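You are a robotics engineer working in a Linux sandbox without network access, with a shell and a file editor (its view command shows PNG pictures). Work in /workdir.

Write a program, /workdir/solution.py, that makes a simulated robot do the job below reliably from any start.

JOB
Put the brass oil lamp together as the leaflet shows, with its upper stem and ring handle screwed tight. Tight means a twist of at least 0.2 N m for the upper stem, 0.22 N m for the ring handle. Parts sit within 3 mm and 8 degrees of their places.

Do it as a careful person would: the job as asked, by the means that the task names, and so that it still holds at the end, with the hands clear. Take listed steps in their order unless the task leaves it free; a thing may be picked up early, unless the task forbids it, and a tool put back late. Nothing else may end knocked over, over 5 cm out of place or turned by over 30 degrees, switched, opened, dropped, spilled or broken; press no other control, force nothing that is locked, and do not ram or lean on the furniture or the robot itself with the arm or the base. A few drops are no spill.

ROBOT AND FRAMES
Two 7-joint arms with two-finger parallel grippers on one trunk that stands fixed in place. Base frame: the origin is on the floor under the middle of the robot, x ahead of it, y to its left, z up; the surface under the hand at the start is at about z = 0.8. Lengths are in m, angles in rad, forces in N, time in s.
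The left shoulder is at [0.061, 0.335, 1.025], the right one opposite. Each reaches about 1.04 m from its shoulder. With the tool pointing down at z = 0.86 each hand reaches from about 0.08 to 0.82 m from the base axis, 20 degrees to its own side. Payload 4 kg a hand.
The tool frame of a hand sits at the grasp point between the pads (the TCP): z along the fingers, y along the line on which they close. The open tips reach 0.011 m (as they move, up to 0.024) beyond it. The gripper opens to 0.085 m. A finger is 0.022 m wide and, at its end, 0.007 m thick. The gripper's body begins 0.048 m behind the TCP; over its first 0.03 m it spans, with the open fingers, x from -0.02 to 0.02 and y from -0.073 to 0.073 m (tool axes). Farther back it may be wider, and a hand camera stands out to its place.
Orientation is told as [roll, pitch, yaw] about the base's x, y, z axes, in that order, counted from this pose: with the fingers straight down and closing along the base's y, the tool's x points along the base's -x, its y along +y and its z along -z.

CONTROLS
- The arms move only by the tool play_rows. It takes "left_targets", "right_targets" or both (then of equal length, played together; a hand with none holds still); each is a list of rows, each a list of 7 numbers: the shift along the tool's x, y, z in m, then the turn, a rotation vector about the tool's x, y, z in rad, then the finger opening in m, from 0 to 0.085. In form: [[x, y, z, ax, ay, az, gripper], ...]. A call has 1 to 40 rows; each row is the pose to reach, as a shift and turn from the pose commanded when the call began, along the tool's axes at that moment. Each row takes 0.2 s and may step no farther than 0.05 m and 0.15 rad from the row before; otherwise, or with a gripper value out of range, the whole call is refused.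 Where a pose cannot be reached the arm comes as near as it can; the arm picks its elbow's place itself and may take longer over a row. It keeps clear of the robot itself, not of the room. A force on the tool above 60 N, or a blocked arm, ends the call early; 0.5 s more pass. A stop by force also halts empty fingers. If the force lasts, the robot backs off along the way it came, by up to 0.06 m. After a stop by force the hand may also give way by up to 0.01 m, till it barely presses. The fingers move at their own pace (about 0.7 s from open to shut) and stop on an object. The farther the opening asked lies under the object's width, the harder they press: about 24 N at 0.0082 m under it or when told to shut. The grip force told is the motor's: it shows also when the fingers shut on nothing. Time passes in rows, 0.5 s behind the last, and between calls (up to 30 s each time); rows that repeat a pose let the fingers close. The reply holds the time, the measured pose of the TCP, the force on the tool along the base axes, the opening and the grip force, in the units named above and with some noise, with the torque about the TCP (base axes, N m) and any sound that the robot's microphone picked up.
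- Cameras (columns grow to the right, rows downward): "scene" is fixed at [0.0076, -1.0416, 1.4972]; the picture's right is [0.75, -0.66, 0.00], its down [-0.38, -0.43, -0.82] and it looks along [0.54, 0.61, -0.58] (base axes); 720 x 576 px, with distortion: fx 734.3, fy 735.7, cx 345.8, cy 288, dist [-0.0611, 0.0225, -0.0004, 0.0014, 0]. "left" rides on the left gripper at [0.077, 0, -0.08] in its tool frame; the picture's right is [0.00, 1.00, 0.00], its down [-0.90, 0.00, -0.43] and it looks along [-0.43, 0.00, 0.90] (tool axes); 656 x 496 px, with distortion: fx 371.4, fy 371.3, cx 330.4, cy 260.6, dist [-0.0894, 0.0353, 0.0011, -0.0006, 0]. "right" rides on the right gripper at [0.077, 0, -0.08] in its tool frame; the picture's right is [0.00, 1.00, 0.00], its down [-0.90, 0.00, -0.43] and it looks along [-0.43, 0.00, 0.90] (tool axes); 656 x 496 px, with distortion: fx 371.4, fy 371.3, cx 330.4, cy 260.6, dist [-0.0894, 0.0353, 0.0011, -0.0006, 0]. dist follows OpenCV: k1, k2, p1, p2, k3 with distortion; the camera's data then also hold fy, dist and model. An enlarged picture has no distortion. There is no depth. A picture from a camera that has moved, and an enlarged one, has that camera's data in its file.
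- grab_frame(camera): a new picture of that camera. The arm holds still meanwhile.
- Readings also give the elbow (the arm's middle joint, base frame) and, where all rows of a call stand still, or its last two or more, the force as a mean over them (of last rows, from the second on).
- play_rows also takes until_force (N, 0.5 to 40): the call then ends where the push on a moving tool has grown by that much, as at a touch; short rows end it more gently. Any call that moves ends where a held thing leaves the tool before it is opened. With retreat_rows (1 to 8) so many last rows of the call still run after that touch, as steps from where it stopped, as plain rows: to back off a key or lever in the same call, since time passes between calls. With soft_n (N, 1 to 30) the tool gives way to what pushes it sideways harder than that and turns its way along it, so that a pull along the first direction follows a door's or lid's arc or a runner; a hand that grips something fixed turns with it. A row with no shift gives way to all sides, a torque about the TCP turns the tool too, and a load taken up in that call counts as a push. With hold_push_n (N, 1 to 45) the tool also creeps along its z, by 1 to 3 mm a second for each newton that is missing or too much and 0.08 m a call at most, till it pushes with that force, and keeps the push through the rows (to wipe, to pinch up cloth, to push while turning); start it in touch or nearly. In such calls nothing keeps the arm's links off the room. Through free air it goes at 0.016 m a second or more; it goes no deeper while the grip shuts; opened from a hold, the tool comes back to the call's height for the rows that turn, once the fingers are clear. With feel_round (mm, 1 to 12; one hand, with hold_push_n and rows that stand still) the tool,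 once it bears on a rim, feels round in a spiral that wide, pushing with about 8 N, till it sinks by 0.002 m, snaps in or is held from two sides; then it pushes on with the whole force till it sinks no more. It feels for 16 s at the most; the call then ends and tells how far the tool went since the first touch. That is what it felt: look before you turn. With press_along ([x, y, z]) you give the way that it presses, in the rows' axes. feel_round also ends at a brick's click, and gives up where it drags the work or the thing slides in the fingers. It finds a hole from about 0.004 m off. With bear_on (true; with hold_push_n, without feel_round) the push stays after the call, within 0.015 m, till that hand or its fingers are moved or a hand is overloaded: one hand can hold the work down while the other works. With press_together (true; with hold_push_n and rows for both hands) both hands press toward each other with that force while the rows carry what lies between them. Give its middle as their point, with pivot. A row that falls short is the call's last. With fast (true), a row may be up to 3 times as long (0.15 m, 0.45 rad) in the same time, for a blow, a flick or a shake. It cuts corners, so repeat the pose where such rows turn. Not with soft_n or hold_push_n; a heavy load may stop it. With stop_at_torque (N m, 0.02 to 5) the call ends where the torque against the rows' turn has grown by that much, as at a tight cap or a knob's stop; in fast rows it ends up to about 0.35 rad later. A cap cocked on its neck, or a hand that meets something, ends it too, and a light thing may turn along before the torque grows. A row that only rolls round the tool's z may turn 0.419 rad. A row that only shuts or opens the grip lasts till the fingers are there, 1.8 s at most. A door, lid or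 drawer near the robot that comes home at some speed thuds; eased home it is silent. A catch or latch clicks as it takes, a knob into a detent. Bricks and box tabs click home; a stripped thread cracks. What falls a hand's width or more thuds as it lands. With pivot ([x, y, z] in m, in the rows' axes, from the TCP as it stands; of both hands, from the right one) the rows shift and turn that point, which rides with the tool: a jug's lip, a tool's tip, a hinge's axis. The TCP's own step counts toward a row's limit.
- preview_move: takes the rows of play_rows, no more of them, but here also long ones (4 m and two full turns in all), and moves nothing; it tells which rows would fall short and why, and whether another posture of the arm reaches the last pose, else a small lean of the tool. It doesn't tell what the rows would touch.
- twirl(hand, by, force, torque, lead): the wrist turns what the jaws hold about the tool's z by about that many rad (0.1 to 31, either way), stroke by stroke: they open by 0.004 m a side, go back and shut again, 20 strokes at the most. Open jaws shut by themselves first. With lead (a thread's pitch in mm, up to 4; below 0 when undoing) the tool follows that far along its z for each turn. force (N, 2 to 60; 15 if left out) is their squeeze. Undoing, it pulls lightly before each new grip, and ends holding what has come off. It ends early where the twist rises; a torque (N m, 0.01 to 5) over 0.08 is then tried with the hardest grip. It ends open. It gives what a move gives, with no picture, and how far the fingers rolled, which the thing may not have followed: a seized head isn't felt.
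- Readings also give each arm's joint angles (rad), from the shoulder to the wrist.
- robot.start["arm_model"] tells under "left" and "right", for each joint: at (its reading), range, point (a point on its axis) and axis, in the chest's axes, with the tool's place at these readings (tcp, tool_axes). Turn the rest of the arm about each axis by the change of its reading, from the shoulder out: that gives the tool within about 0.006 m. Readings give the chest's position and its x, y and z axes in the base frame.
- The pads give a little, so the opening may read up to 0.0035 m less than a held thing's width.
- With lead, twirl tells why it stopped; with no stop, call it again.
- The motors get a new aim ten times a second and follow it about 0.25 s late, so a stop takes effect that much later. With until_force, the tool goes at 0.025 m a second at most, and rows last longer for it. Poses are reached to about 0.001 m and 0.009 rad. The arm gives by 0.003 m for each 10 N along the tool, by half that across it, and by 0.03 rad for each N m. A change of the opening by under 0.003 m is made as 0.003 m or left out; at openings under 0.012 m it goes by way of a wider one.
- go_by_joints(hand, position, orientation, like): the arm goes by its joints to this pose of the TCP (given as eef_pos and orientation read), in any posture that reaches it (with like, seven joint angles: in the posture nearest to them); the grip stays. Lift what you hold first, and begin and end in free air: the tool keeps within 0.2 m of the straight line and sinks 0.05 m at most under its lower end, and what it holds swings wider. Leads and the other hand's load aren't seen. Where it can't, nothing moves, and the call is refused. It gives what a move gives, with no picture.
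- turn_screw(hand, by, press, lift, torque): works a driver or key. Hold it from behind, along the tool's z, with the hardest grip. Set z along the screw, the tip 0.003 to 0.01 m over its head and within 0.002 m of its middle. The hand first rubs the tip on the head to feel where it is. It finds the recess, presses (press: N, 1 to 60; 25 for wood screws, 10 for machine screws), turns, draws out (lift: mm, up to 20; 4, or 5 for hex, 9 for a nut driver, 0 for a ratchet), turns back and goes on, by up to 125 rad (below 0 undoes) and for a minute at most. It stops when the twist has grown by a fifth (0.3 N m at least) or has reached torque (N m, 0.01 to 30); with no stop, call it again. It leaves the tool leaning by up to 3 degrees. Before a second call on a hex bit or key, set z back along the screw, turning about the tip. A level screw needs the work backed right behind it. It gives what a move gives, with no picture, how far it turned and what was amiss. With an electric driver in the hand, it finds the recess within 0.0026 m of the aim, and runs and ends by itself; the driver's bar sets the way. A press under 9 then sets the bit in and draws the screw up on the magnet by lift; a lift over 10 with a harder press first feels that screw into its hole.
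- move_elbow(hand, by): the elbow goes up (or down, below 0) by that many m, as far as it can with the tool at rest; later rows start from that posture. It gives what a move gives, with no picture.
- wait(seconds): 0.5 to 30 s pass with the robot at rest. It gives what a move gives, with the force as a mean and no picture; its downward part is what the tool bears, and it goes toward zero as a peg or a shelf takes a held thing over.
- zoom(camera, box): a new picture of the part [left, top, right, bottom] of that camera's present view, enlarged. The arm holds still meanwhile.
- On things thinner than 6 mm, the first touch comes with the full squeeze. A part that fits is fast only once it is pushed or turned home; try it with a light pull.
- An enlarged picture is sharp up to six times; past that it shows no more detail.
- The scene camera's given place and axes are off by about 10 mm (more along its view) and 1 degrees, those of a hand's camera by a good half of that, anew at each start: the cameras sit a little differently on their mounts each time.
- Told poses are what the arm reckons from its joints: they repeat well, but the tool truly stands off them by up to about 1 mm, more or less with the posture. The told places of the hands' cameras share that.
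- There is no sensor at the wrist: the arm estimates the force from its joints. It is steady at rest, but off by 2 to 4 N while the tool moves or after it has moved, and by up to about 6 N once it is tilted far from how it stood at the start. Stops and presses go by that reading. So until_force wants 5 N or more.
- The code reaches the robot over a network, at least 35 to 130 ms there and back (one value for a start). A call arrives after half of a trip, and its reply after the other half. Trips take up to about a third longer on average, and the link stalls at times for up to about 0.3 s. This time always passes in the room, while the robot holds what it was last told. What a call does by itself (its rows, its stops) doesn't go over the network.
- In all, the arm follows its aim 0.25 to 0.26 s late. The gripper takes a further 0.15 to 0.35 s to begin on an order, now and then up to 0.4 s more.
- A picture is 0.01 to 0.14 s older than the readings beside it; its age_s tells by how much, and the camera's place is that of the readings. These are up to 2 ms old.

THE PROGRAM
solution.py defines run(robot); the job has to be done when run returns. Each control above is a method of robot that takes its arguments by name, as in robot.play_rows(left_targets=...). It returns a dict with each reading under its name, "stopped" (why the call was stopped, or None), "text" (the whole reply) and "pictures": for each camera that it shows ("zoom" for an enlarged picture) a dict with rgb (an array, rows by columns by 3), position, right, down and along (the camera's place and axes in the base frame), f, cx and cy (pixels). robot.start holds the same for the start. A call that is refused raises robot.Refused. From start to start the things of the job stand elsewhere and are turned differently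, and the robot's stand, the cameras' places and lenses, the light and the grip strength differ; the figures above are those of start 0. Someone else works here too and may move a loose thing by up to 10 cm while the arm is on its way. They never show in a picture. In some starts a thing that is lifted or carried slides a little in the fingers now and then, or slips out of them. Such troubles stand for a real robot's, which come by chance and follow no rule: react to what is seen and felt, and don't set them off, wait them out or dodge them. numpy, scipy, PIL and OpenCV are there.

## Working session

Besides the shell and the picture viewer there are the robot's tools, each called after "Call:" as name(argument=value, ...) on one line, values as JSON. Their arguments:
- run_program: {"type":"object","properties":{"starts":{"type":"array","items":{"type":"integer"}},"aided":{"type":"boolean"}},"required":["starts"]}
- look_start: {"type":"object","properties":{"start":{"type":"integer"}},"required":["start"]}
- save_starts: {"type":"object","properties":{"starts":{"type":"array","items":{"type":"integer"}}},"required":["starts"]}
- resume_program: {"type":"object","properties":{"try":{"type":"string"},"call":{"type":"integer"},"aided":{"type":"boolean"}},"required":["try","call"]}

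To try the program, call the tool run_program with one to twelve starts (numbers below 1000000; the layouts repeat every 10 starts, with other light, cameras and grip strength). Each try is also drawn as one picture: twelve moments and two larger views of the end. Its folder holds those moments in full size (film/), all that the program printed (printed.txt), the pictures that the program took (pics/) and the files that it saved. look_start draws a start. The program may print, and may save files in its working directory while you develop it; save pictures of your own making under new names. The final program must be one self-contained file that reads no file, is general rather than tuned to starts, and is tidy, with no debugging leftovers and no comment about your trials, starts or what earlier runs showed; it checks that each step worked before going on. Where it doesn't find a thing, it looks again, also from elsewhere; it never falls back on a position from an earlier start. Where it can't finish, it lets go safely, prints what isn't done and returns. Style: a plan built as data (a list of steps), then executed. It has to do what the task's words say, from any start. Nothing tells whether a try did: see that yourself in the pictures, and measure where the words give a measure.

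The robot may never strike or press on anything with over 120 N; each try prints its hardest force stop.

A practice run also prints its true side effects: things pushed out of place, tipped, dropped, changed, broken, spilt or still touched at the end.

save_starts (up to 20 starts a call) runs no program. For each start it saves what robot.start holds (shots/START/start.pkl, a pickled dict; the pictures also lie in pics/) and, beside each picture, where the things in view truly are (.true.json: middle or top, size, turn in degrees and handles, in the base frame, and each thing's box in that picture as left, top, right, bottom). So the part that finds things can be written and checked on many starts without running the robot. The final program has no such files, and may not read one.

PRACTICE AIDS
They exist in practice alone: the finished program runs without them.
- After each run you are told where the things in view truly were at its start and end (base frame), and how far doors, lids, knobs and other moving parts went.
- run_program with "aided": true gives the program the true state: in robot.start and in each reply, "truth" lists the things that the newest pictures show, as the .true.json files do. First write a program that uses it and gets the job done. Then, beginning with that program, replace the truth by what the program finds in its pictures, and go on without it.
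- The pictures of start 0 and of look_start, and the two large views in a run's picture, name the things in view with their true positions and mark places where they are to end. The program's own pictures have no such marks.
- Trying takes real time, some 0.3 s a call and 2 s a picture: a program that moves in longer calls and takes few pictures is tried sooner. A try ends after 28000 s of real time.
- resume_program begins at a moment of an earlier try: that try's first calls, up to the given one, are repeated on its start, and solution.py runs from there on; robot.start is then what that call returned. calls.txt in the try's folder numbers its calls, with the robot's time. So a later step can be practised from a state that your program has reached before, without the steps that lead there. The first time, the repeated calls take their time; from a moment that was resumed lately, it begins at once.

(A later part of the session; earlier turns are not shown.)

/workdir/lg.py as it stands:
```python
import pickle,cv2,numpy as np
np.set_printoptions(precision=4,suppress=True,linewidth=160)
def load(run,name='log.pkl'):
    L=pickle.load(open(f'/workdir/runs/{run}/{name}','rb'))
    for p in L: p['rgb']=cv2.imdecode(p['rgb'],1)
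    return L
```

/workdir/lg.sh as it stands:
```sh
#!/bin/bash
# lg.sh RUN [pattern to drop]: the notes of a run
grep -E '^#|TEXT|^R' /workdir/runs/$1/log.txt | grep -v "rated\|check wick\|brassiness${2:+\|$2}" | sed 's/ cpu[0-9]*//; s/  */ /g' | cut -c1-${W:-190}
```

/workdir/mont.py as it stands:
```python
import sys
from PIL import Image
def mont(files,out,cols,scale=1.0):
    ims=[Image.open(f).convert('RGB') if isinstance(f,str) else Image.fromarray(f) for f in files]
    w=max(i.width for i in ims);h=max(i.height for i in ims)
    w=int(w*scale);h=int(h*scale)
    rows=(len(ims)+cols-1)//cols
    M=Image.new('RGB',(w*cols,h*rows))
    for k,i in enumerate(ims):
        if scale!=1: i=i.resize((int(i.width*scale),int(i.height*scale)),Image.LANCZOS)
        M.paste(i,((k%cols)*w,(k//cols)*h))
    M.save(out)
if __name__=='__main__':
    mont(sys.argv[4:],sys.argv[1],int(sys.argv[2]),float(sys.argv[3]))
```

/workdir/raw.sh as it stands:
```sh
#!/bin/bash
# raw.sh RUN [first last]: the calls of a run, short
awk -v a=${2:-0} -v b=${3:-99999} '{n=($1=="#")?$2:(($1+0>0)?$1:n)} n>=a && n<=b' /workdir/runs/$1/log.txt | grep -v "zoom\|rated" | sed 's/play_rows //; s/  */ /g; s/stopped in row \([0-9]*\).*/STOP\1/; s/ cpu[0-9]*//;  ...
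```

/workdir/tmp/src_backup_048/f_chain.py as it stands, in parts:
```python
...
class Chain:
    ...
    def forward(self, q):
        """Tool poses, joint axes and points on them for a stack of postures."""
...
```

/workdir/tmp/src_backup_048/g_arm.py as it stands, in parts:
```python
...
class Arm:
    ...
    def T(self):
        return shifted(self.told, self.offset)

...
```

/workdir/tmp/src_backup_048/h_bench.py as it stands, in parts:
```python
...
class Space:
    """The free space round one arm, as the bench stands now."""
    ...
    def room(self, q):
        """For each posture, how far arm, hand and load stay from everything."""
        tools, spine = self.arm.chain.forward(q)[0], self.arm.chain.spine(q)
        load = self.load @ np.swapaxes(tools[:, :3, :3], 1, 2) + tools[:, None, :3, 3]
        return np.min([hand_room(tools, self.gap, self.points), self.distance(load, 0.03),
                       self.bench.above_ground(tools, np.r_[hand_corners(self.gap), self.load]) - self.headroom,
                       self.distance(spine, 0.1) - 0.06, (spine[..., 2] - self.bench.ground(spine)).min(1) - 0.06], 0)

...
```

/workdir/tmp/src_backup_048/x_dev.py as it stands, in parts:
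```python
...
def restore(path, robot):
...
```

```bash
cd /workdir && ./lg.sh 048_start67 "slid \|over \|check " | cut -c1-170 | awk '/CHECKPOINT s9/{p=1} p' | head -70; grep -n "TEXT" runs/048_start67/log.txt | head
```

```text
# 391 CHECKPOINT s9
# 391 plan upper stem 24 1 None
# 391 plan upper stem 24 4 right 8.52 w26 | tilt 15 az -59 camz 0.05 open 32 c 2.13 | tilt 2 az 45 camz 0.04 open 44 c 5.60
# 391 plan upper stem 1 4 right 8.52 w26 | tilt 15 az -59 camz 0.05 open 32 c 2.13 | tilt 2 az 45 camz 0.04 open 44 c 5.60
# 397 pick upper stem right [0.75] [273.] [ 0.29 0.09 -0.04] -0.01
# 399 SETBACK mount the upper stem the fingers met something on the way to the upper stem
# 399 CHECKPOINT trouble
# 442 sites 2 (upper stem)
# 458 plan upper stem 24 1 None
# 458 plan upper stem 24 4 right 9.44 w26 | tilt 15 az -60 camz 0.04 open 32 c 2.32 | tilt 2 az 45 camz 0.04 open 44 c 5.72
# 458 plan upper stem 1 4 right 9.44 w26 | tilt 15 az -60 camz 0.04 open 32 c 2.32 | tilt 2 az 45 camz 0.04 open 44 c 5.72
# 465 pick upper stem right [0.76] [275.] [-0.39 -0.17 -0.04] 0.15
# 467 SETBACK mount the upper stem the fingers met something on the way to the upper stem
# 467 CHECKPOINT trouble
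# 509 sites 2 (upper stem)
# 524 plan upper stem 24 1 None
# 524 plan upper stem 24 4 right 9.64 w26 | tilt 15 az -59 camz 0.04 open 37 c 2.03 | tilt 2 az 45 camz 0.04 open 44 c 5.61
# 524 plan upper stem 1 4 right 9.64 w26 | tilt 15 az -59 camz 0.04 open 37 c 2.03 | tilt 2 az 45 camz 0.04 open 44 c 5.61
# 528 pick upper stem right [0.75] [272.] [-1. -0.83 0.04] -0.34
# 530 SETBACK mount the upper stem the fingers met something on the way to the upper stem
# 530 CHECKPOINT trouble
# 573 sites 2 (upper stem)
# 588 plan upper stem 24 1 None
# 588 plan upper stem 24 4 right 10.73 w26 | tilt 16 az -60 camz 0.04 open 32 c 2.52 | tilt 2 az 45 camz 0.04 open 44 c 5.61
# 588 plan upper stem 1 4 right 10.73 w26 | tilt 16 az -60 camz 0.04 open 32 c 2.52 | tilt 2 az 45 camz 0.04 open 44 c 5.61
# 592 pick upper stem right [0.74] [275.] [-1.1 -0.03 0.06] -0.21
# 594 SETBACK mount the upper stem the fingers met something on the way to the upper stem
# 594 CHECKPOINT trouble
# 636 sites 2 (upper stem)
# 651 plan upper stem 24 1 None
# 651 plan upper stem 24 4 right 11.34 w26 | tilt 15 az -60 camz 0.04 open 32 c 2.53 | tilt 2 az 45 camz 0.04 open 44 c 5.61
# 651 plan upper stem 1 4 right 11.34 w26 | tilt 15 az -60 camz 0.04 open 32 c 2.53 | tilt 2 az 45 camz 0.04 open 44 c 5.61
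# 655 pick upper stem right [0.73] [273.] [-1.15 -0.19 0.05] -0.26
# 657 SETBACK mount the upper stem the fingers met something on the way to the upper stem
# 657 CHECKPOINT trouble
# 699 sites 2 (upper stem)
# 715 plan upper stem 24 1 None
# 715 plan upper stem 24 4 right 11.87 w26 | tilt 15 az -60 camz 0.04 open 32 c 2.35 | tilt 2 az 45 camz 0.04 open 44 c 5.72
# 715 plan upper stem 1 4 right 11.08 w77 | tilt 29 az -76 camz 0.48 open 85 c 1.54 | tilt 29 az 68 camz 0.48 open 85 c 6.09
# 720 pick upper stem right [0.79] [276.] [-0.89 -0.75 -0.04] 0.29
# 723 gripped 77.10 77.29 39.3
# 731 sites 1 (upper stem)
 TEXT heard: thud, thud, thud, thud
# 741 plan upper stem 24 1 left 1.33 w8 | tilt 7 az 164 camz -0.12 open 26 c 0.15 | tilt 85 az -75 camz 1.00 open 26 c 0.22
# 746 pick upper stem left [0.85] [274.] [-0.51 0.54 -0.05] -0.15
# 749 gripped 8.10 7.60 39.9
R go_by_joints l {'position': [0.586, -0.025, 1.2]} REFUSED it found no way there; nothing moved
# 757 poor sight [0.85 0.61] [nan 0.4]
# 757 sight upper stem [0.85 0.62] [ 2.19 -0.13 0.49] [ 0.13 0.42 -0.03] lamp [ nan 0.63] [ 0. 36.] [-1.57 0.67 -0.01] 0.00
# 760 sight upper stem [0.88 0.61] [-0.1 -0.01 -0.21] [-0.01 0.13 0.01] lamp [ nan 0.69] [ 0. 36.] [-0.2 0.23 0.1 ] 0.00
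# 763 entry True [ 0.32 0.79 -1.21]
# 768 sight upper stem [0.88 0.63] [ 0.36 -0.04 0.15] [ 0.05 -0.39 -0.07] lamp [ nan 0.61] [ 0. 36.] [0.22 0.12 0.16] -0.00
# 771 entry True [-0.22 -0.63 0.38]
# 776 sight upper stem [0.86 0.62] [-0.32 0. -0.15] [-0.03 0.11 0.12] lamp [ nan 0.67] [ 0. 36.] [-0. 0.43 0.34] 0.00
# 779 entry True [ 0.24 0.98 -1.37]
# 784 sight upper stem [0.85 0.62] [ 0.09 -0.03 -0.14] [-0.01 -0.35 0.01] lamp [ nan 0.69] [ 0. 36.] [0.19 0.21 0.22] -0.00
# 787 entry False [-0.1 0.58 -8.09]
# 792 shoved oil font [ 0.06 -0.11 0.52] -4.30
# 813 SETBACK mount the upper stem not in its seat: wick holder, wick holder, wick holder
# 813 CHECKPOINT trouble
# 853 sites 4 (wick holder wick holder wick holder)
# 880 sites 3 (wick holder wick holder)
# 893 sites 3 (wick holder wick holder)
# 908 sites 3 (wick holder wick holder)
# 940 plan wick holder 24 1 right 4.73 w16 | tilt 20 az 12 camz -0.34 open 34 c 1.21 | tilt 70 az -5 camz 0.94 open 34 c 1.60
# 949 pick wick holder right [0.83] [104.] [-0.06 0.64 0.01] 0.16
# 952 gripped 15.70 15.80 39.8
# 961 sight wick holder [0.7 0.42] [0.45 0.02 0.42] [ 0.08 -0.2 0.31] lamp [0.52 0.65] [453. 410.] [ 0.61 -0.08 -0.15] 0.17
# 964 entry False [-0.44 -0.18 -7.8 ]
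# 965 slide False [ 0.36 -0.68 1.6 ]
941:    TEXT heard: thud, thud, thud, thud
```

```bash
cd /workdir && W=190 ./raw.sh 048_start68 409 433; echo; W=190 ./raw.sh 048_start67 719 742 | grep -v "^# "
```

```text
# 409 slid [ 0.18 -0.07 0. ]
# 409 check lamp foot [ nan 0.94] [ 0. 54.] [ 0.23 0.18 -0.07] [ 0. 0. 0.]
# 409 check oil font [0.59 0.41] [523. 213.] [-0.43 -0.31 0.31] [0. 0. -0.16]
# 409 check wick holder [0.77 0.54] [74. 72.] [ 0.24 -0.54 -0.44] [ 0.05 -0.66 0.31]
# 409 check wick holder [0.52 0.61] [80. 73.] [ 0.16 0.36 -0.36] [ 0.66 -0.23 0.48]
# 409 check wick holder [0.62 0.66] [73. 72.] [ 0.67 0.05 -0.64] [-0.13 0.24 0.13]
# 409 check wick holder [0.72 0.59] [78. 84.] [-0.5 -0.36 -0.18] [-0.15 0.45 0.09]
# 409 check upper stem [0.73 0.52] [293. 209.] [-0.32 -0.11 -0.33] [-0.37 -0.15 0.21]
# 409 CHECKPOINT s10
# 409 screw left 0.19 [ 0.21 0.73 -0.41 0.84 0.27 1.61 -0.25]
410 t622 go_by_joints r {'position': [0.55, -0.019, 1.059]} -> [ 549.9 -18.3 1058.4] F [-0.2 1.3 -0.3] M [-0.16 0.17 -0.25] gap 26.0/0 
411 t627 go_by_joints r {'position': [0.518, -0.093, 1.153]} -> [ 518.5 -93.1 1152.5] F [-0.9 0.8 -1.3] M [ 0.07 -0.04 -0.36] gap 26.0/0 
412 t628 l n1 [g44.] -> [ 518.6 332.8 1152.8] F [-1.2 0.9 -1.7] M [-0.13 -0.36 0.17] gap 44.9/0 
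413 t631 go_by_joints l {'position': [0.562, 0.248, 1.105]} -> [ 561.6 247.7 1104.2] F [-0.4 0.2 -0.5] M [-0.02 -0.22 0.14] gap 44.9/0 
414 t634 l n11 [-38.19 109.32 73.85 26.28 9.76 57.34 44. ] -> [ 606.9 119.1 1084.7] F [-0.9 -0.7 0.4] M [ 0.1 -0.19 0.16] gap 44.9/0 
415 t635 l n2 [-1.36 -0.74 41.79 -0.23 -0.4 0.07 44. ] -> [ 605.7 120.6 1041.7] F [ 1.2 -0.7 0.6] M [ 0.18 -0.03 0.1 ] gap 44.9/0 
416 t636 l n1 [ 1.41 0.48 -1.95 0.23 0. 0.13 44. ] -> [ 607.1 120.4 1043.5] F [ 1.2 0.4 -0.5] M [0.07 0.02 0.08] gap 44.9/0 
# 418 pick upper stem left [0.76 0.73] [244. 202.] [ 0.2 -0.78 0.67] 0.00
419 t637 l n1 [ 0.4 1.34 -0.83 -0.11 -0.12 0.13 44. ] -> [ 607.1 117.8 1043.7] F [-0.2 -0.2 -0.2] M [ 0.04 -0.13 0.08] gap 44.9/0 
420 t639 l n9 [-0.19 -1.17 44.37 0. 0.11 -0.33 44. ] {'until_force': 12} -> [ 606.8 120.2 1000. ] F [ 1.2 -0.1 0.9] M [0.02 0.07 0.26] gap 44.9/0 
# 420 steady (0.92 [ 0.3 0.94 -0.17] 0.04)
421 t640 r n1 [g39.] -> [ 518.5 -93. 1152.5] F [ 0. 1.6 -1.1] M [-0.17 0.14 -0.14] gap 39.3/0 
422 t645 go_by_joints r {'position': [0.668, -0.261, 0.992]} -> [ 667.8 -260.7 992.3] F [-2.4 -1.1 1.5] M [ 0.11 -0.13 -0.09] gap 39.3/0 
423 t649 go_by_joints r {'position': [0.569, 0.004, 0.981]} -> [569.5 4.9 981.3] F [-0.8 1.4 -1.9] M [-0.02 -0.04 -0.45] gap 39.3/0 
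424 t650 r n2 [-39.59 -0.74 6.92 0.19 0.18 0.21 39. ] -> [569.1 4.8 941. ] F [-0.5 2.5 -0.8] M [-0.18 0.15 -0.39] gap 39.3/0 
425 t651 r n1 [ 0.57 0.07 -0.11 0.04 -0.1 -0.22 39. ] -> [569.6 4.2 941.5] F [-1.6 2.4 -1. ] M [-0.32 0.2 -0.58] gap 39.3/0 
# 426 pick oil font right [0.48] [417.] [ 0.44 -0.67 -0.09] -0.11
427 t652 r n1 [-0.03 -0.19 -0.1 -0.52 0.01 -0.17 39. ] -> [569.5 4.4 941.4] F [-1.5 2.6 -0.9] M [-0.27 0.15 -0.59] gap 39.3/0 
428 t654 r n9 [ 0.19 -0.09 44.73 0.08 0.19 0.22 39. ] {'until_force': 12} -> [581.8 46.8 933.4] F [-1.9 1.7 -1.4] M [-0.12 -0.06 -0.46] gap 39.3/0 
429 t660 r n1 [g15.] -> [582.1 46.6 934.3] F [-2.1 1.9 -1.8] M [-0.04 0.01 -0.59] gap 17.9/6 
430 t662 l n1 [g23.] -> [ 606.9 119.3 1000.5] F [-0.6 -1.6 0.9] M [0.02 0.13 0.23] gap 26.8/21 
431 t665 l n8 [ 0. 0. 0. 0. 0. 169.17 23. ] {0.25} -> [606.5 119.3 999.8] F [-1. -3.1 0.9] M [ 0.02 -0.08 0.11] gap 26.8/21 
 TEXT heard: thud, thud, thud, thud
432 t666 l n1 [g44.] -> [ 607.5 120.1 1001.1] F [-0.1 -0.6 0.7] M [ 0.02 -0.21 0.03] gap 44.5/0 
# 432 wring 3.14 0.25 False 2.95 twist 0.08 [606.38 119.56] 6.14 6.16 26.80 20.9
433 t669 l n8 [ 0. 0. 0. 0. 0. -180.01 44. ] -> [ 607.5 119.6 1000.9] F [0.4 0.7 0.3] M [-0.11 0.01 0.12] gap 44.5/0 

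719 t1314 r n1 [-0.27 -0.25 0.43 0.23 -0.13 -0.21 85. ] -> [ 780.9 -354.2 860. ] F [-2.1 -0.4 0.6] M [ 0.01 -0.51 0.23] gap 85.3/0 
721 t1315 r n1 [ 0.87 0.68 -0.4 -0.22 0.16 -0.12 85. ] -> [ 780.7 -354.5 861.3] F [-1.7 -0.4 0.9] M [ 0.03 -0.51 0.15] gap 85.3/0 
722 t1318 r n10 [-0.08 0.38 45.62 0.09 -0.13 0.04 85. ] {'until_force': 12} -> [ 785.9 -376.5 820.6] F [-1.2 -0.7 1.3] M [ 0.1 -0.49 0.21] gap 85.3/0 
723 t1319 r n1 [g0.] -> [ 786.1 -376.2 821. ] F [-0.5 -0.7 1.2] M [ 0.08 -0.42 0.12] gap 77.1/39 
724 t1321 r n5 [ 17.16 -0.65 -30.95 0. 0. 0. 0. ] -> [ 785.6 -376.4 856.8] F [-1.9 -0.6 0.9] M [ 0.11 -0.73 0.06] gap 77.1/39 
725 t1326 go_by_joints r {'position': [0.6, -0.15, 1.2]} -> [ 600. -149.4 1200.3] F [-2.5 0. 0.4] M [-0.22 -0.59 -0.07] gap 77.1/39 
726 t1330 go_by_joints r {'position': [0.613, 0.152, 0.92]} -> [612.8 152.4 919.7] F [-2.2 -0.5 -0.1] M [-0.11 -0.41 0.03] gap 77.1/40 
727 t1331 r n2 [-26.83 1.59 47.57 -0.08 0.09 -0.32 0. ] -> [612.8 151.2 864.6] F [-1.6 -0.8 -1.6] M [ 0.07 -0.37 0.08] gap 77.1/40 
728 t1332 r n1 [ 1.04 -0.21 0.1 0.11 -0.13 0.29 0. ] -> [613.4 152.1 865.7] F [-0.7 0.1 -2. ] M [-0.04 -0.26 0.11] gap 77.1/40 
729 t1335 r n16 [-15.46 0.12 27.66 0.08 -0.01 0.23 0. ] {'until_force': 7} -> [613. 152.1 835.2] F [-3.5 0.6 0.9] M [-0.29 -0.58 -0.07] gap 77.1/40 
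730 t1336 r n1 [g85.] -> [613. 152.2 834.2] F [-2.9 0.7 0.5] M [-0.25 -0.62 0.04] gap 85.3/0 
731 t1338 r n4 [ 0.11 -0.03 -45. 0. 0. 0. 85. ] -> [604.6 132.1 873.6] F [-2.2 0.3 1.2] M [-0.34 -0.42 -0.12] gap 85.3/0 
732 t1342 go_by_joints r {'position': [0.587, -0.124, 0.989]} -> [ 587.2 -124. 989.4] F [-1. -0.6 0.5] M [-0.05 -0.24 -0.09] gap 85.3/0 
 TEXT heard: thud, thud, thud, thud
733 t1345 go_by_joints r {'position': [0.504, -0.253, 1.153]} -> [ 502.9 -253.4 1153. ] F [-1.4 0.1 -1.4] M [ 0.1 -0.4 -0.21] gap 85.3/0 
734 t1348 l n7 [141.35 94.38 99.19 0.22 20.08 -0.15 85. ] -> [584.6 222.5 981.7] F [0.9 2.3 1.9] M [ 0.18 0.21 -0.15] gap 85.3/0 
736 t1353 go_by_joints l {'position': [0.574, 0.162, 0.971]} -> [574.1 161.4 971.2] F [-0.6 0.4 0.7] M [ 0.01 -0.01 -0.01] gap 85.3/0 
737 t1357 go_by_joints l {'position': [0.615, 0.138, 0.997]} -> [614.6 138.6 997.6] F [ 0.9 -0.1 0.2] M [0.06 0.18 0.06] gap 85.3/0 
739 t1359 l n7 [-32.46 6.12 12.06 16.08 -5.17 38.31 85. ] -> [608.7 173. 991.2] F [ 0.4 0.3 -0.6] M [0.05 0.03 0.12] gap 85.3/0 
740 t1362 l n8 [ 56.13 40.74 -12.66 14.05 -8.42 47.28 85. ] -> [540.9 155.6 982. ] F [1.1 0.7 1.5] M [0.1 0.2 0.18] gap 85.3/0 
742 t1364 l n1 [g25.6] -> [540.8 155.5 981.1] F [1.4 1.3 0.4] M [0. 0.13 0.16] gap 26.1/0 
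```

```bash
cd /workdir && cat dev.py | head -60; ls runs/048_start67 | head -50; sed -n 725,736p runs/048_start67/calls.txt | cut -c1-300; grep "^# .* spot" runs/048_start67/log.txt; for s in 60 61 62 63 64 65 66 67 68 69; do grep -A14 "steady" runs/048_start$s/log.txt | grep " 15\. *\]" | cut -c1-200; done
```

```text
"""dev helpers: loads src modules into one namespace"""
import glob,os,sys,pickle,time,json
sys.path.insert(0,'/workdir')
for _f in sorted(glob.glob('/workdir/src/[a-x]_*.py')):
    exec(compile(open(_f).read(),_f,'exec'),globals())
def keep(v,*a,**k): return v
VERBOSE=True
def note(*w):
    if VERBOSE: print(*map(_fmt,w))
from mont import mont
from lg import load
def overlay(v,bodies,others=(),crop=None,up=1,gamma=0.75,flip=False,col=None):
    im=(255*(v.rgb/255.)**gamma).astype(np.uint8)
    if up!=1: im=cv2.resize(im,None,fx=up,fy=up,interpolation=cv2.INTER_CUBIC)
    allp=[]
    for i,(s,T) in enumerate(bodies):
        at,n,l,o=visible_edges(v,s,T,[*others,*[b for j,b in enumerate(bodies) if j!=i],*fingers_in(v)],most=3000)
        uv=(v.project(at)[0]+.5)*up-.5; allp.append(uv)
        for p,k,nn in zip(uv,o,n):
            t=np.array([nn[1],-nn[0]])*1.5
            cv2.line(im,tuple(((p-t)*16).astype(int).tolist()),tuple(((p+t)*16).astype(int).tolist()),col or ((255,0,255) if k else (0,255,255)),1,cv2.LINE_AA,4)
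    if crop is not None and len(np.concatenate(allp)):
        P=np.concatenate(allp);a=np.maximum(P.min(0)-crop,0).astype(int);b=(P.max(0)+crop).astype(int);im=im[a[1]:b[1],a[0]:b[0]]
    return np.ascontiguousarray(im[::-1,::-1] if flip else im)
def views(run,name='views.pkl'):
    out=[];f=open(f'/workdir/runs/{run}/{name}','rb')
    while True:
        try: tag,d,more=pickle.load(f)
        except EOFError: return out
        v=View.__new__(View);v.__dict__.update(d);v.rgb=cv2.imdecode(d['rgb'],1);v._layers=None;v.tag=tag;v.more=more;out.append(v)
KIND={k.name:k for k in KINDS}
def truth(start):
    d={}
    for c in ('scene','left','right'):
        for t in json.load(open(f'/workdir/shots/{start%10}/pics/000_{c}.true.json'))['things']: d[(t['name'],tuple(t['centre']))]=t
    return [t for t in d.values() if t['name'] in KIND]
def truth_thing(t):
    k=KIND[t['name']];R=rot(UP*t['yaw']*DEG)
    return Thing(k,pose(R,np.array(t['centre'])-R@k.shape.middle))
def state(run,name):
    f=sorted(glob.glob(f'/workdir/runs/{run}/state_*_{name}.pkl'))[0]
    return restore(f,None)
def survey_views(run):
    b,arms=state(run,'survey')[:2]
    for a in arms.values(): a.gain=np.ones(3,np.float32)
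    V=[arms[v.hand].correct(v) for v in views(run) if v.tag=='survey']
    for a in arms.values(): balance(a,V[::2],b.table)
    return b,arms,[arms[v.hand].correct(v) for v in V]
SURVEYS=['011_start10','011_start11','011_start12','011_start13','010_start4','010_start5','011_start16','011_start17','012_start18','012_start19']
def start_of(run): return int(run.split('start')[1])
CLOSE=['013_start2%d'%i for i in range(5)]+['014_start2%d'%i for i in range(5,10)]
calls.txt
film
film.png
log.txt
pics
printed.txt
solution.py
state_0148_survey.pkl
state_0164_s0.pkl
state_0196_s1.pkl
state_0223_s2.pkl
state_0246_s3.pkl
state_0269_s4.pkl
state_0293_s5.pkl
state_0318_s6.pkl
state_0341_s7.pkl
state_0365_s8.pkl
state_0391_s9.pkl
state_0399_trouble.pkl
state_0467_trouble.pkl
state_0530_trouble.pkl
state_0594_trouble.pkl
state_0657_trouble.pkl
state_0813_trouble.pkl
state_0970_s5.pkl
state_1095_trouble.pkl
state_1208_trouble.pkl
state_1319_trouble.pkl
state_1432_trouble.pkl
state_1540_trouble.pkl
state_1643_trouble.pkl
state_1749_trouble.pkl
views.pkl
725 1325.9 s go_by_joints
726 1329.7 s go_by_joints
727 1330.7 s play_rows
728 1331.5 s play_rows
729 1335.3 s play_rows
730 1336.4 s play_rows
731 1338.0 s play_rows
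732 1341.7 s go_by_joints
733 1345.2 s go_by_joints
734 1348.0 s play_rows
735 1348.1 s zoom
736 1352.8 s go_by_joints
# 148 cpu31 spot [591.74 -40.   800.27] [650.31 -16.55 799.08] (-0.00 0.50)
741 t1350 play_rows l n1 [ 0.  0.  0.  0.  0.  0. 15.]  -> [512.7 -20.1 929.8] F [2.5 2.7 3.4] M [ 0.65  0.02 -0.5 ] gap 18.3/6 
489 t856 play_rows l n1 [ 0.  0.  0.  0.  0.  0. 15.]  -> [593.6  38.2 932.5] F [0.1 2.1 2.3] M [-0.03  0.16  0.32] gap 18.0/19 
484 t814 play_rows l n1 [ 0.  0.  0.  0.  0.  0. 15.]  -> [616.1  29.9 931. ] F [-0.5 -0.2 -1.2] M [-1.24 -0.02 -0.11] gap 17.7/19 
526 t799 play_rows l n1 [ 0.  0.  0.  0.  0.  0. 15.]  -> [562.4 -29.8 929.9] F [ 3.1 -0.1  1.2] M [ 0.06  0.31 -0.59] gap 18.0/20 
451 t712 play_rows r n1 [ 0.  0.  0.  0.  0.  0. 15.]  -> [542.5  21.6 930.1] F [-0.9 -1.7  1. ] M [-0.4  -0.58  0.4 ] gap 17.8/21 
569 t1015 play_rows r n1 [ 0.  0.  0.  0.  0.  0. 15.]  -> [591.6  -6.5 932.9] F [-0.4 -1.9  2.2] M [-0.12  0.15 -0.07] gap 17.9/19 
429 t660 play_rows r n1 [ 0.  0.  0.  0.  0.  0. 15.]  -> [582.1  46.6 934.3] F [-2.1  1.9 -1.8] M [-0.04  0.01 -0.59] gap 17.9/6 
508 t851 play_rows r n1 [ 0.  0.  0.  0.  0.  0. 15.]  -> [528.    1.4 930.3] F [2.8 1.6 0.5] M [-0.12 -0.14  0.75] gap 17.6/19 
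```

```bash
cd /workdir && cat > tmp/t50.py <<'E'
from dev import *
b,arms=restore('runs/048_start67/state_0813_trouble.pkl',None)
a=arms['right']
for i,q in enumerate(a.trail[-14:]):
    print(i,q, a.chain.forward(q[None])[0][0][:3,3]*1000)
b0,arms0=restore('runs/048_start67/state_0657_trouble.pkl',None)
tr=np.array(a.trail)
P=a.chain.forward(tr)[0][:,:3,3]
k=np.argmin(np.linalg.norm(P-(0.6046,0.1321,0.8736),axis=1))
print(k,len(tr),tr[k],tr[k+1],P[k+1])
a0=arms0['right'];a0.load=None
sp=Space(b0,a0)
qs=np.linspace(tr[k],tr[k+1],25)
print(np.c_[a.chain.forward(qs)[0][:,:3,3]*1000,sp.room(qs)*1000])
print([(t.kind.name,(t.T[:3,3]*1000).round()) for t in b0.things])
E
python3 -m tmp.t50; W=190 ./raw.sh 048_start67 724 733; grep -B3 -A1 " 0\. 15\. *\]" runs/048_start6[0128]/log.txt | cut -c1-150
```

```text
0 [-0.079  0.309  0.016  1.489 -0.079  0.737  0.134] [ 669.8944 -369.5466 1100.9366]
1 [ 0.192  0.782 -0.382  1.482  1.349  1.103  1.114] [ 714.1297 -283.7781  941.8788]
2 [ 0.187  0.731 -0.401  1.435  1.293  1.145  1.218] [ 714.3922 -281.9723  982.1101]
3 [ 0.309  0.922 -0.358  0.831  0.752  1.152  2.042] [ 780.7987 -118.6164  968.9058]
4 [ 0.539  0.213  0.806  2.258  1.098 -0.333  2.11 ] [ 578.2768 -369.4605 1005.5681]
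5 [ 0.489  0.424  0.798  2.176  0.998 -0.464  2.128] [ 625.2087 -369.0824  967.6951]
6 [0.562 0.452 0.211 1.883 1.25  0.274 0.684] [ 658.5603 -186.1591  971.775 ]
7 [ 0.154  1.173  0.049  0.59   0.471  1.347 -1.6  ] [ 785.4863 -376.3231  856.3666]
8 [ 0.26   0.517 -0.239  0.712  0.209  1.696 -0.469] [ 600.5404 -149.4653 1199.529 ]
9 [ 0.428  0.873 -0.389  1.105  0.047  0.764  0.492] [612.6616 152.6138 919.476 ]
10 [ 0.382  0.887 -0.405  1.251  0.051  0.614  0.529] [604.4089 132.4254 873.9499]
11 [-0.342  0.185  0.052  1.665 -0.901  1.396 -1.351] [ 503.2388 -252.6095 1152.78  ]
12 [ 0.082  0.415  0.023  1.285 -0.508  1.236 -1.904] [ 599.7286 -152.7143 1101.5482]
13 [ 0.089  0.351 -0.763  1.487  0.689  1.08   2.133] [ 553.0682  -83.9163 1102.0498]
122 126 [ 0.382  0.887 -0.405  1.251  0.051  0.614  0.529] [-0.342  0.185  0.052  1.665 -0.901  1.396 -1.351] [ 0.5032 -0.2526  1.1528]
[[ 604.4089  132.4254  873.9499   28.5457]
 [ 608.878   106.9441  881.5635   15.478 ]
 [ 611.9951   81.9401  889.4994   -6.1546]
 [ 613.8215   57.5185  897.7592  -17.4484]
 [ 614.4285   33.7755  906.3447  -11.6799]
 [ 613.8958   10.7974  915.2576   -8.9831]
 [ 612.3104  -11.3402  924.5002  -15.1638]
 [ 609.7651  -32.5741  934.0753   -6.6203]
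 [ 606.3571  -52.8532  943.9863   -5.9466]
 [ 602.1858  -72.1398  954.2375   -4.1252]
 [ 597.3514  -90.4095  964.834     1.8096]
 [ 591.9531 -107.6509  975.7815   16.7817]
 [ 586.0869 -123.866   987.0865   27.5459]
 [ 579.8441 -139.0691  998.7559   30.    ]
 [ 573.3093 -153.286  1010.7971   30.    ]
 [ 566.5593 -166.5535 1023.2173   30.    ]
 [ 559.6609 -178.9176 1036.0237   30.    ]
 [ 552.6704 -190.4322 1049.2224   30.    ]
 [ 545.6319 -201.1573 1062.8189   30.    ]
 [ 538.577  -211.1575 1076.8169   30.    ]
 [ 531.5241 -220.5    1091.2178   30.    ]
 [ 524.4784 -229.2522 1106.0207   30.    ]
 [ 517.4315 -237.4803 1121.2214   30.    ]
 [ 510.3627 -245.247  1136.8119   30.    ]
 [ 503.2388 -252.6095 1152.78     30.    ]]
[('drip pan', array([591., -44., 867.])), ('lamp foot', array([591., -44., 801.])), ('oil font', array([591., -44., 900.])), ('shade bar', array([ 678., -295.,  814.])), ('ring handle', array([ 579., -359.,  829.])), ('font lid', array([591., -44., 941.])), ('lamp shade', array([ 757., -168.,  815.])), ('lamp shade', array([ 757., -242.,  815.])), ('brass bead', array([591., -44., 883.])), ('fluted collar', array([ 724., -122.,  814.])), ('wick holder', array([550., -85., 928.])), ('wick holder', array([633.,  -3., 928.])), ('baluster', array([591., -44., 829.])), ('wick holder', array([632., -85., 928.])), ('wick holder', array([551.,  -3., 928.])), ('upper stem', array([ 821., -366.,  813.]))]
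724 t1321 r n5 [ 17.16 -0.65 -30.95 0. 0. 0. 0. ] -> [ 785.6 -376.4 856.8] F [-1.9 -0.6 0.9] M [ 0.11 -0.73 0.06] gap 77.1/39 
725 t1326 go_by_joints r {'position': [0.6, -0.15, 1.2]} -> [ 600. -149.4 1200.3] F [-2.5 0. 0.4] M [-0.22 -0.59 -0.07] gap 77.1/39 
726 t1330 go_by_joints r {'position': [0.613, 0.152, 0.92]} -> [612.8 152.4 919.7] F [-2.2 -0.5 -0.1] M [-0.11 -0.41 0.03] gap 77.1/40 
727 t1331 r n2 [-26.83 1.59 47.57 -0.08 0.09 -0.32 0. ] -> [612.8 151.2 864.6] F [-1.6 -0.8 -1.6] M [ 0.07 -0.37 0.08] gap 77.1/40 
728 t1332 r n1 [ 1.04 -0.21 0.1 0.11 -0.13 0.29 0. ] -> [613.4 152.1 865.7] F [-0.7 0.1 -2. ] M [-0.04 -0.26 0.11] gap 77.1/40 
729 t1335 r n16 [-15.46 0.12 27.66 0.08 -0.01 0.23 0. ] {'until_force': 7} -> [613. 152.1 835.2] F [-3.5 0.6 0.9] M [-0.29 -0.58 -0.07] gap 77.1/40 
730 t1336 r n1 [g85.] -> [613. 152.2 834.2] F [-2.9 0.7 0.5] M [-0.25 -0.62 0.04] gap 85.3/0 
731 t1338 r n4 [ 0.11 -0.03 -45. 0. 0. 0. 85. ] -> [604.6 132.1 873.6] F [-2.2 0.3 1.2] M [-0.34 -0.42 -0.12] gap 85.3/0 
# 731 sites 1 (upper stem)
732 t1342 go_by_joints r {'position': [0.587, -0.124, 0.989]} -> [ 587.2 -124. 989.4] F [-1. -0.6 0.5] M [-0.05 -0.24 -0.09] gap 85.3/0 
 TEXT heard: thud, thud, thud, thud
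733 t1345 go_by_joints r {'position': [0.504, -0.253, 1.153]} -> [ 502.9 -253.4 1153. ] F [-1.4 0.1 -1.4] M [ 0.1 -0.4 -0.21] gap 85.3/0 
runs/048_start60/log.txt-# 738 cpu112 pick oil font left [0.58] [387.] [-1.07 -0.62 -0.12] -0.13
runs/048_start60/log.txt-739 t1346 play_rows l n1 [ 0.23  0.98  0.62  0.22  0.06  0.39 39.  ]  -> [508.3  24.  929.3] F [3.  1.3 1.7] M [ 0.48  0.01 -
runs/048_start60/log.txt-740 t1349 play_rows l n9 [ 0.15 -0.22 44.7   0.28  0.02 -0.22 39.  ] {'until_force': 12} -> [512.5 -20.9 929.7] F [3.  2.9 3.
runs/048_start60/log.txt:741 t1350 play_rows l n1 [ 0.  0.  0.  0.  0.  0. 15.]  -> [512.7 -20.1 929.8] F [2.5 2.7 3.4] M [ 0.65  0.02 -0.5 ] gap 18.3
runs/048_start60/log.txt-742 t1355 play_rows r n1 [ 0.  0.  0.  0.  0.  0. 23.]  -> [553.5 -80.9 997.7] F [-2.4  1.1 -1.8] M [ 0.13 -0.09 -0.06] gap 2
--
runs/048_start61/log.txt-# 486 cpu98 pick oil font left [0.45] [423.] [-0.29  1.93 -0.02] 0.07
runs/048_start61/log.txt-487 t853 play_rows l n1 [ 0.63  0.1  -2.21 -0.04 -0.22  0.12 39.  ]  -> [581.4  81.3 941.5] F [-0.9  1.2  3.2] M [0.12 0.11 0
runs/048_start61/log.txt-488 t855 play_rows l n10 [-0.7   0.47 45.56 -0.05 -0.1   0.03 39.  ] {'until_force': 12} -> [593.5  37.9 932.1] F [-0.2  1.7 
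runs/048_start61/log.txt:489 t856 play_rows l n1 [ 0.  0.  0.  0.  0.  0. 15.]  -> [593.6  38.2 932.5] F [0.1 2.1 2.3] M [-0.03  0.16  0.32] gap 18.0/
runs/048_start61/log.txt-490 t858 play_rows r n1 [ 0.  0.  0.  0.  0.  0. 23.]  -> [587.3 -37.1 998.9] F [1.9 1.5 0.8] M [-0.18  0.28  0.18] gap 25.6/
--
runs/048_start62/log.txt-# 481 cpu98 pick oil font left [0.51] [391.] [-1.28  1.35  0.01] 0.63
runs/048_start62/log.txt-482 t811 play_rows l n1 [-0.45  2.54 -1.15  0.34  0.07 -0.21 39.  ]  -> [607.3  72.9 930.1] F [-1.2 -2.3 -0.2] M [-0.74 -0.03
runs/048_start62/log.txt-483 t813 play_rows l n9 [ 0.44 -0.35 43.88 -0.07 -0.13  0.17 39.  ] {'until_force': 12} -> [615.8  29.6 930.8] F [-1.7 -1.  -
runs/048_start62/log.txt:484 t814 play_rows l n1 [ 0.  0.  0.  0.  0.  0. 15.]  -> [616.1  29.9 931. ] F [-0.5 -0.2 -1.2] M [-1.24 -0.02 -0.11] gap 17
runs/048_start62/log.txt-485 t816 play_rows r n1 [ 0.  0.  0.  0.  0.  0. 23.]  -> [591.8 -39.5 998. ] F [-1.6  1.3  0.3] M [0.08 0.   0.03] gap 25.8/
--
runs/048_start68/log.txt-# 426 cpu86 pick oil font right [0.48] [417.] [ 0.44 -0.67 -0.09] -0.11
runs/048_start68/log.txt-427 t652 play_rows r n1 [-0.03 -0.19 -0.1  -0.52  0.01 -0.17 39.  ]  -> [569.5   4.4 941.4] F [-1.5  2.6 -0.9] M [-0.27  0.15
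runs/048_start68/log.txt-428 t654 play_rows r n9 [ 0.19 -0.09 44.73  0.08  0.19  0.22 39.  ] {'until_force': 12} -> [581.8  46.8 933.4] F [-1.9  1.7 -
runs/048_start68/log.txt:429 t660 play_rows r n1 [ 0.  0.  0.  0.  0.  0. 15.]  -> [582.1  46.6 934.3] F [-2.1  1.9 -1.8] M [-0.04  0.01 -0.59] gap 17
runs/048_start68/log.txt-430 t662 play_rows l n1 [ 0.  0.  0.  0.  0.  0. 23.]  -> [ 606.9  119.3 1000.5] F [-0.6 -1.6  0.9] M [0.02 0.13 0.23] gap 26
```

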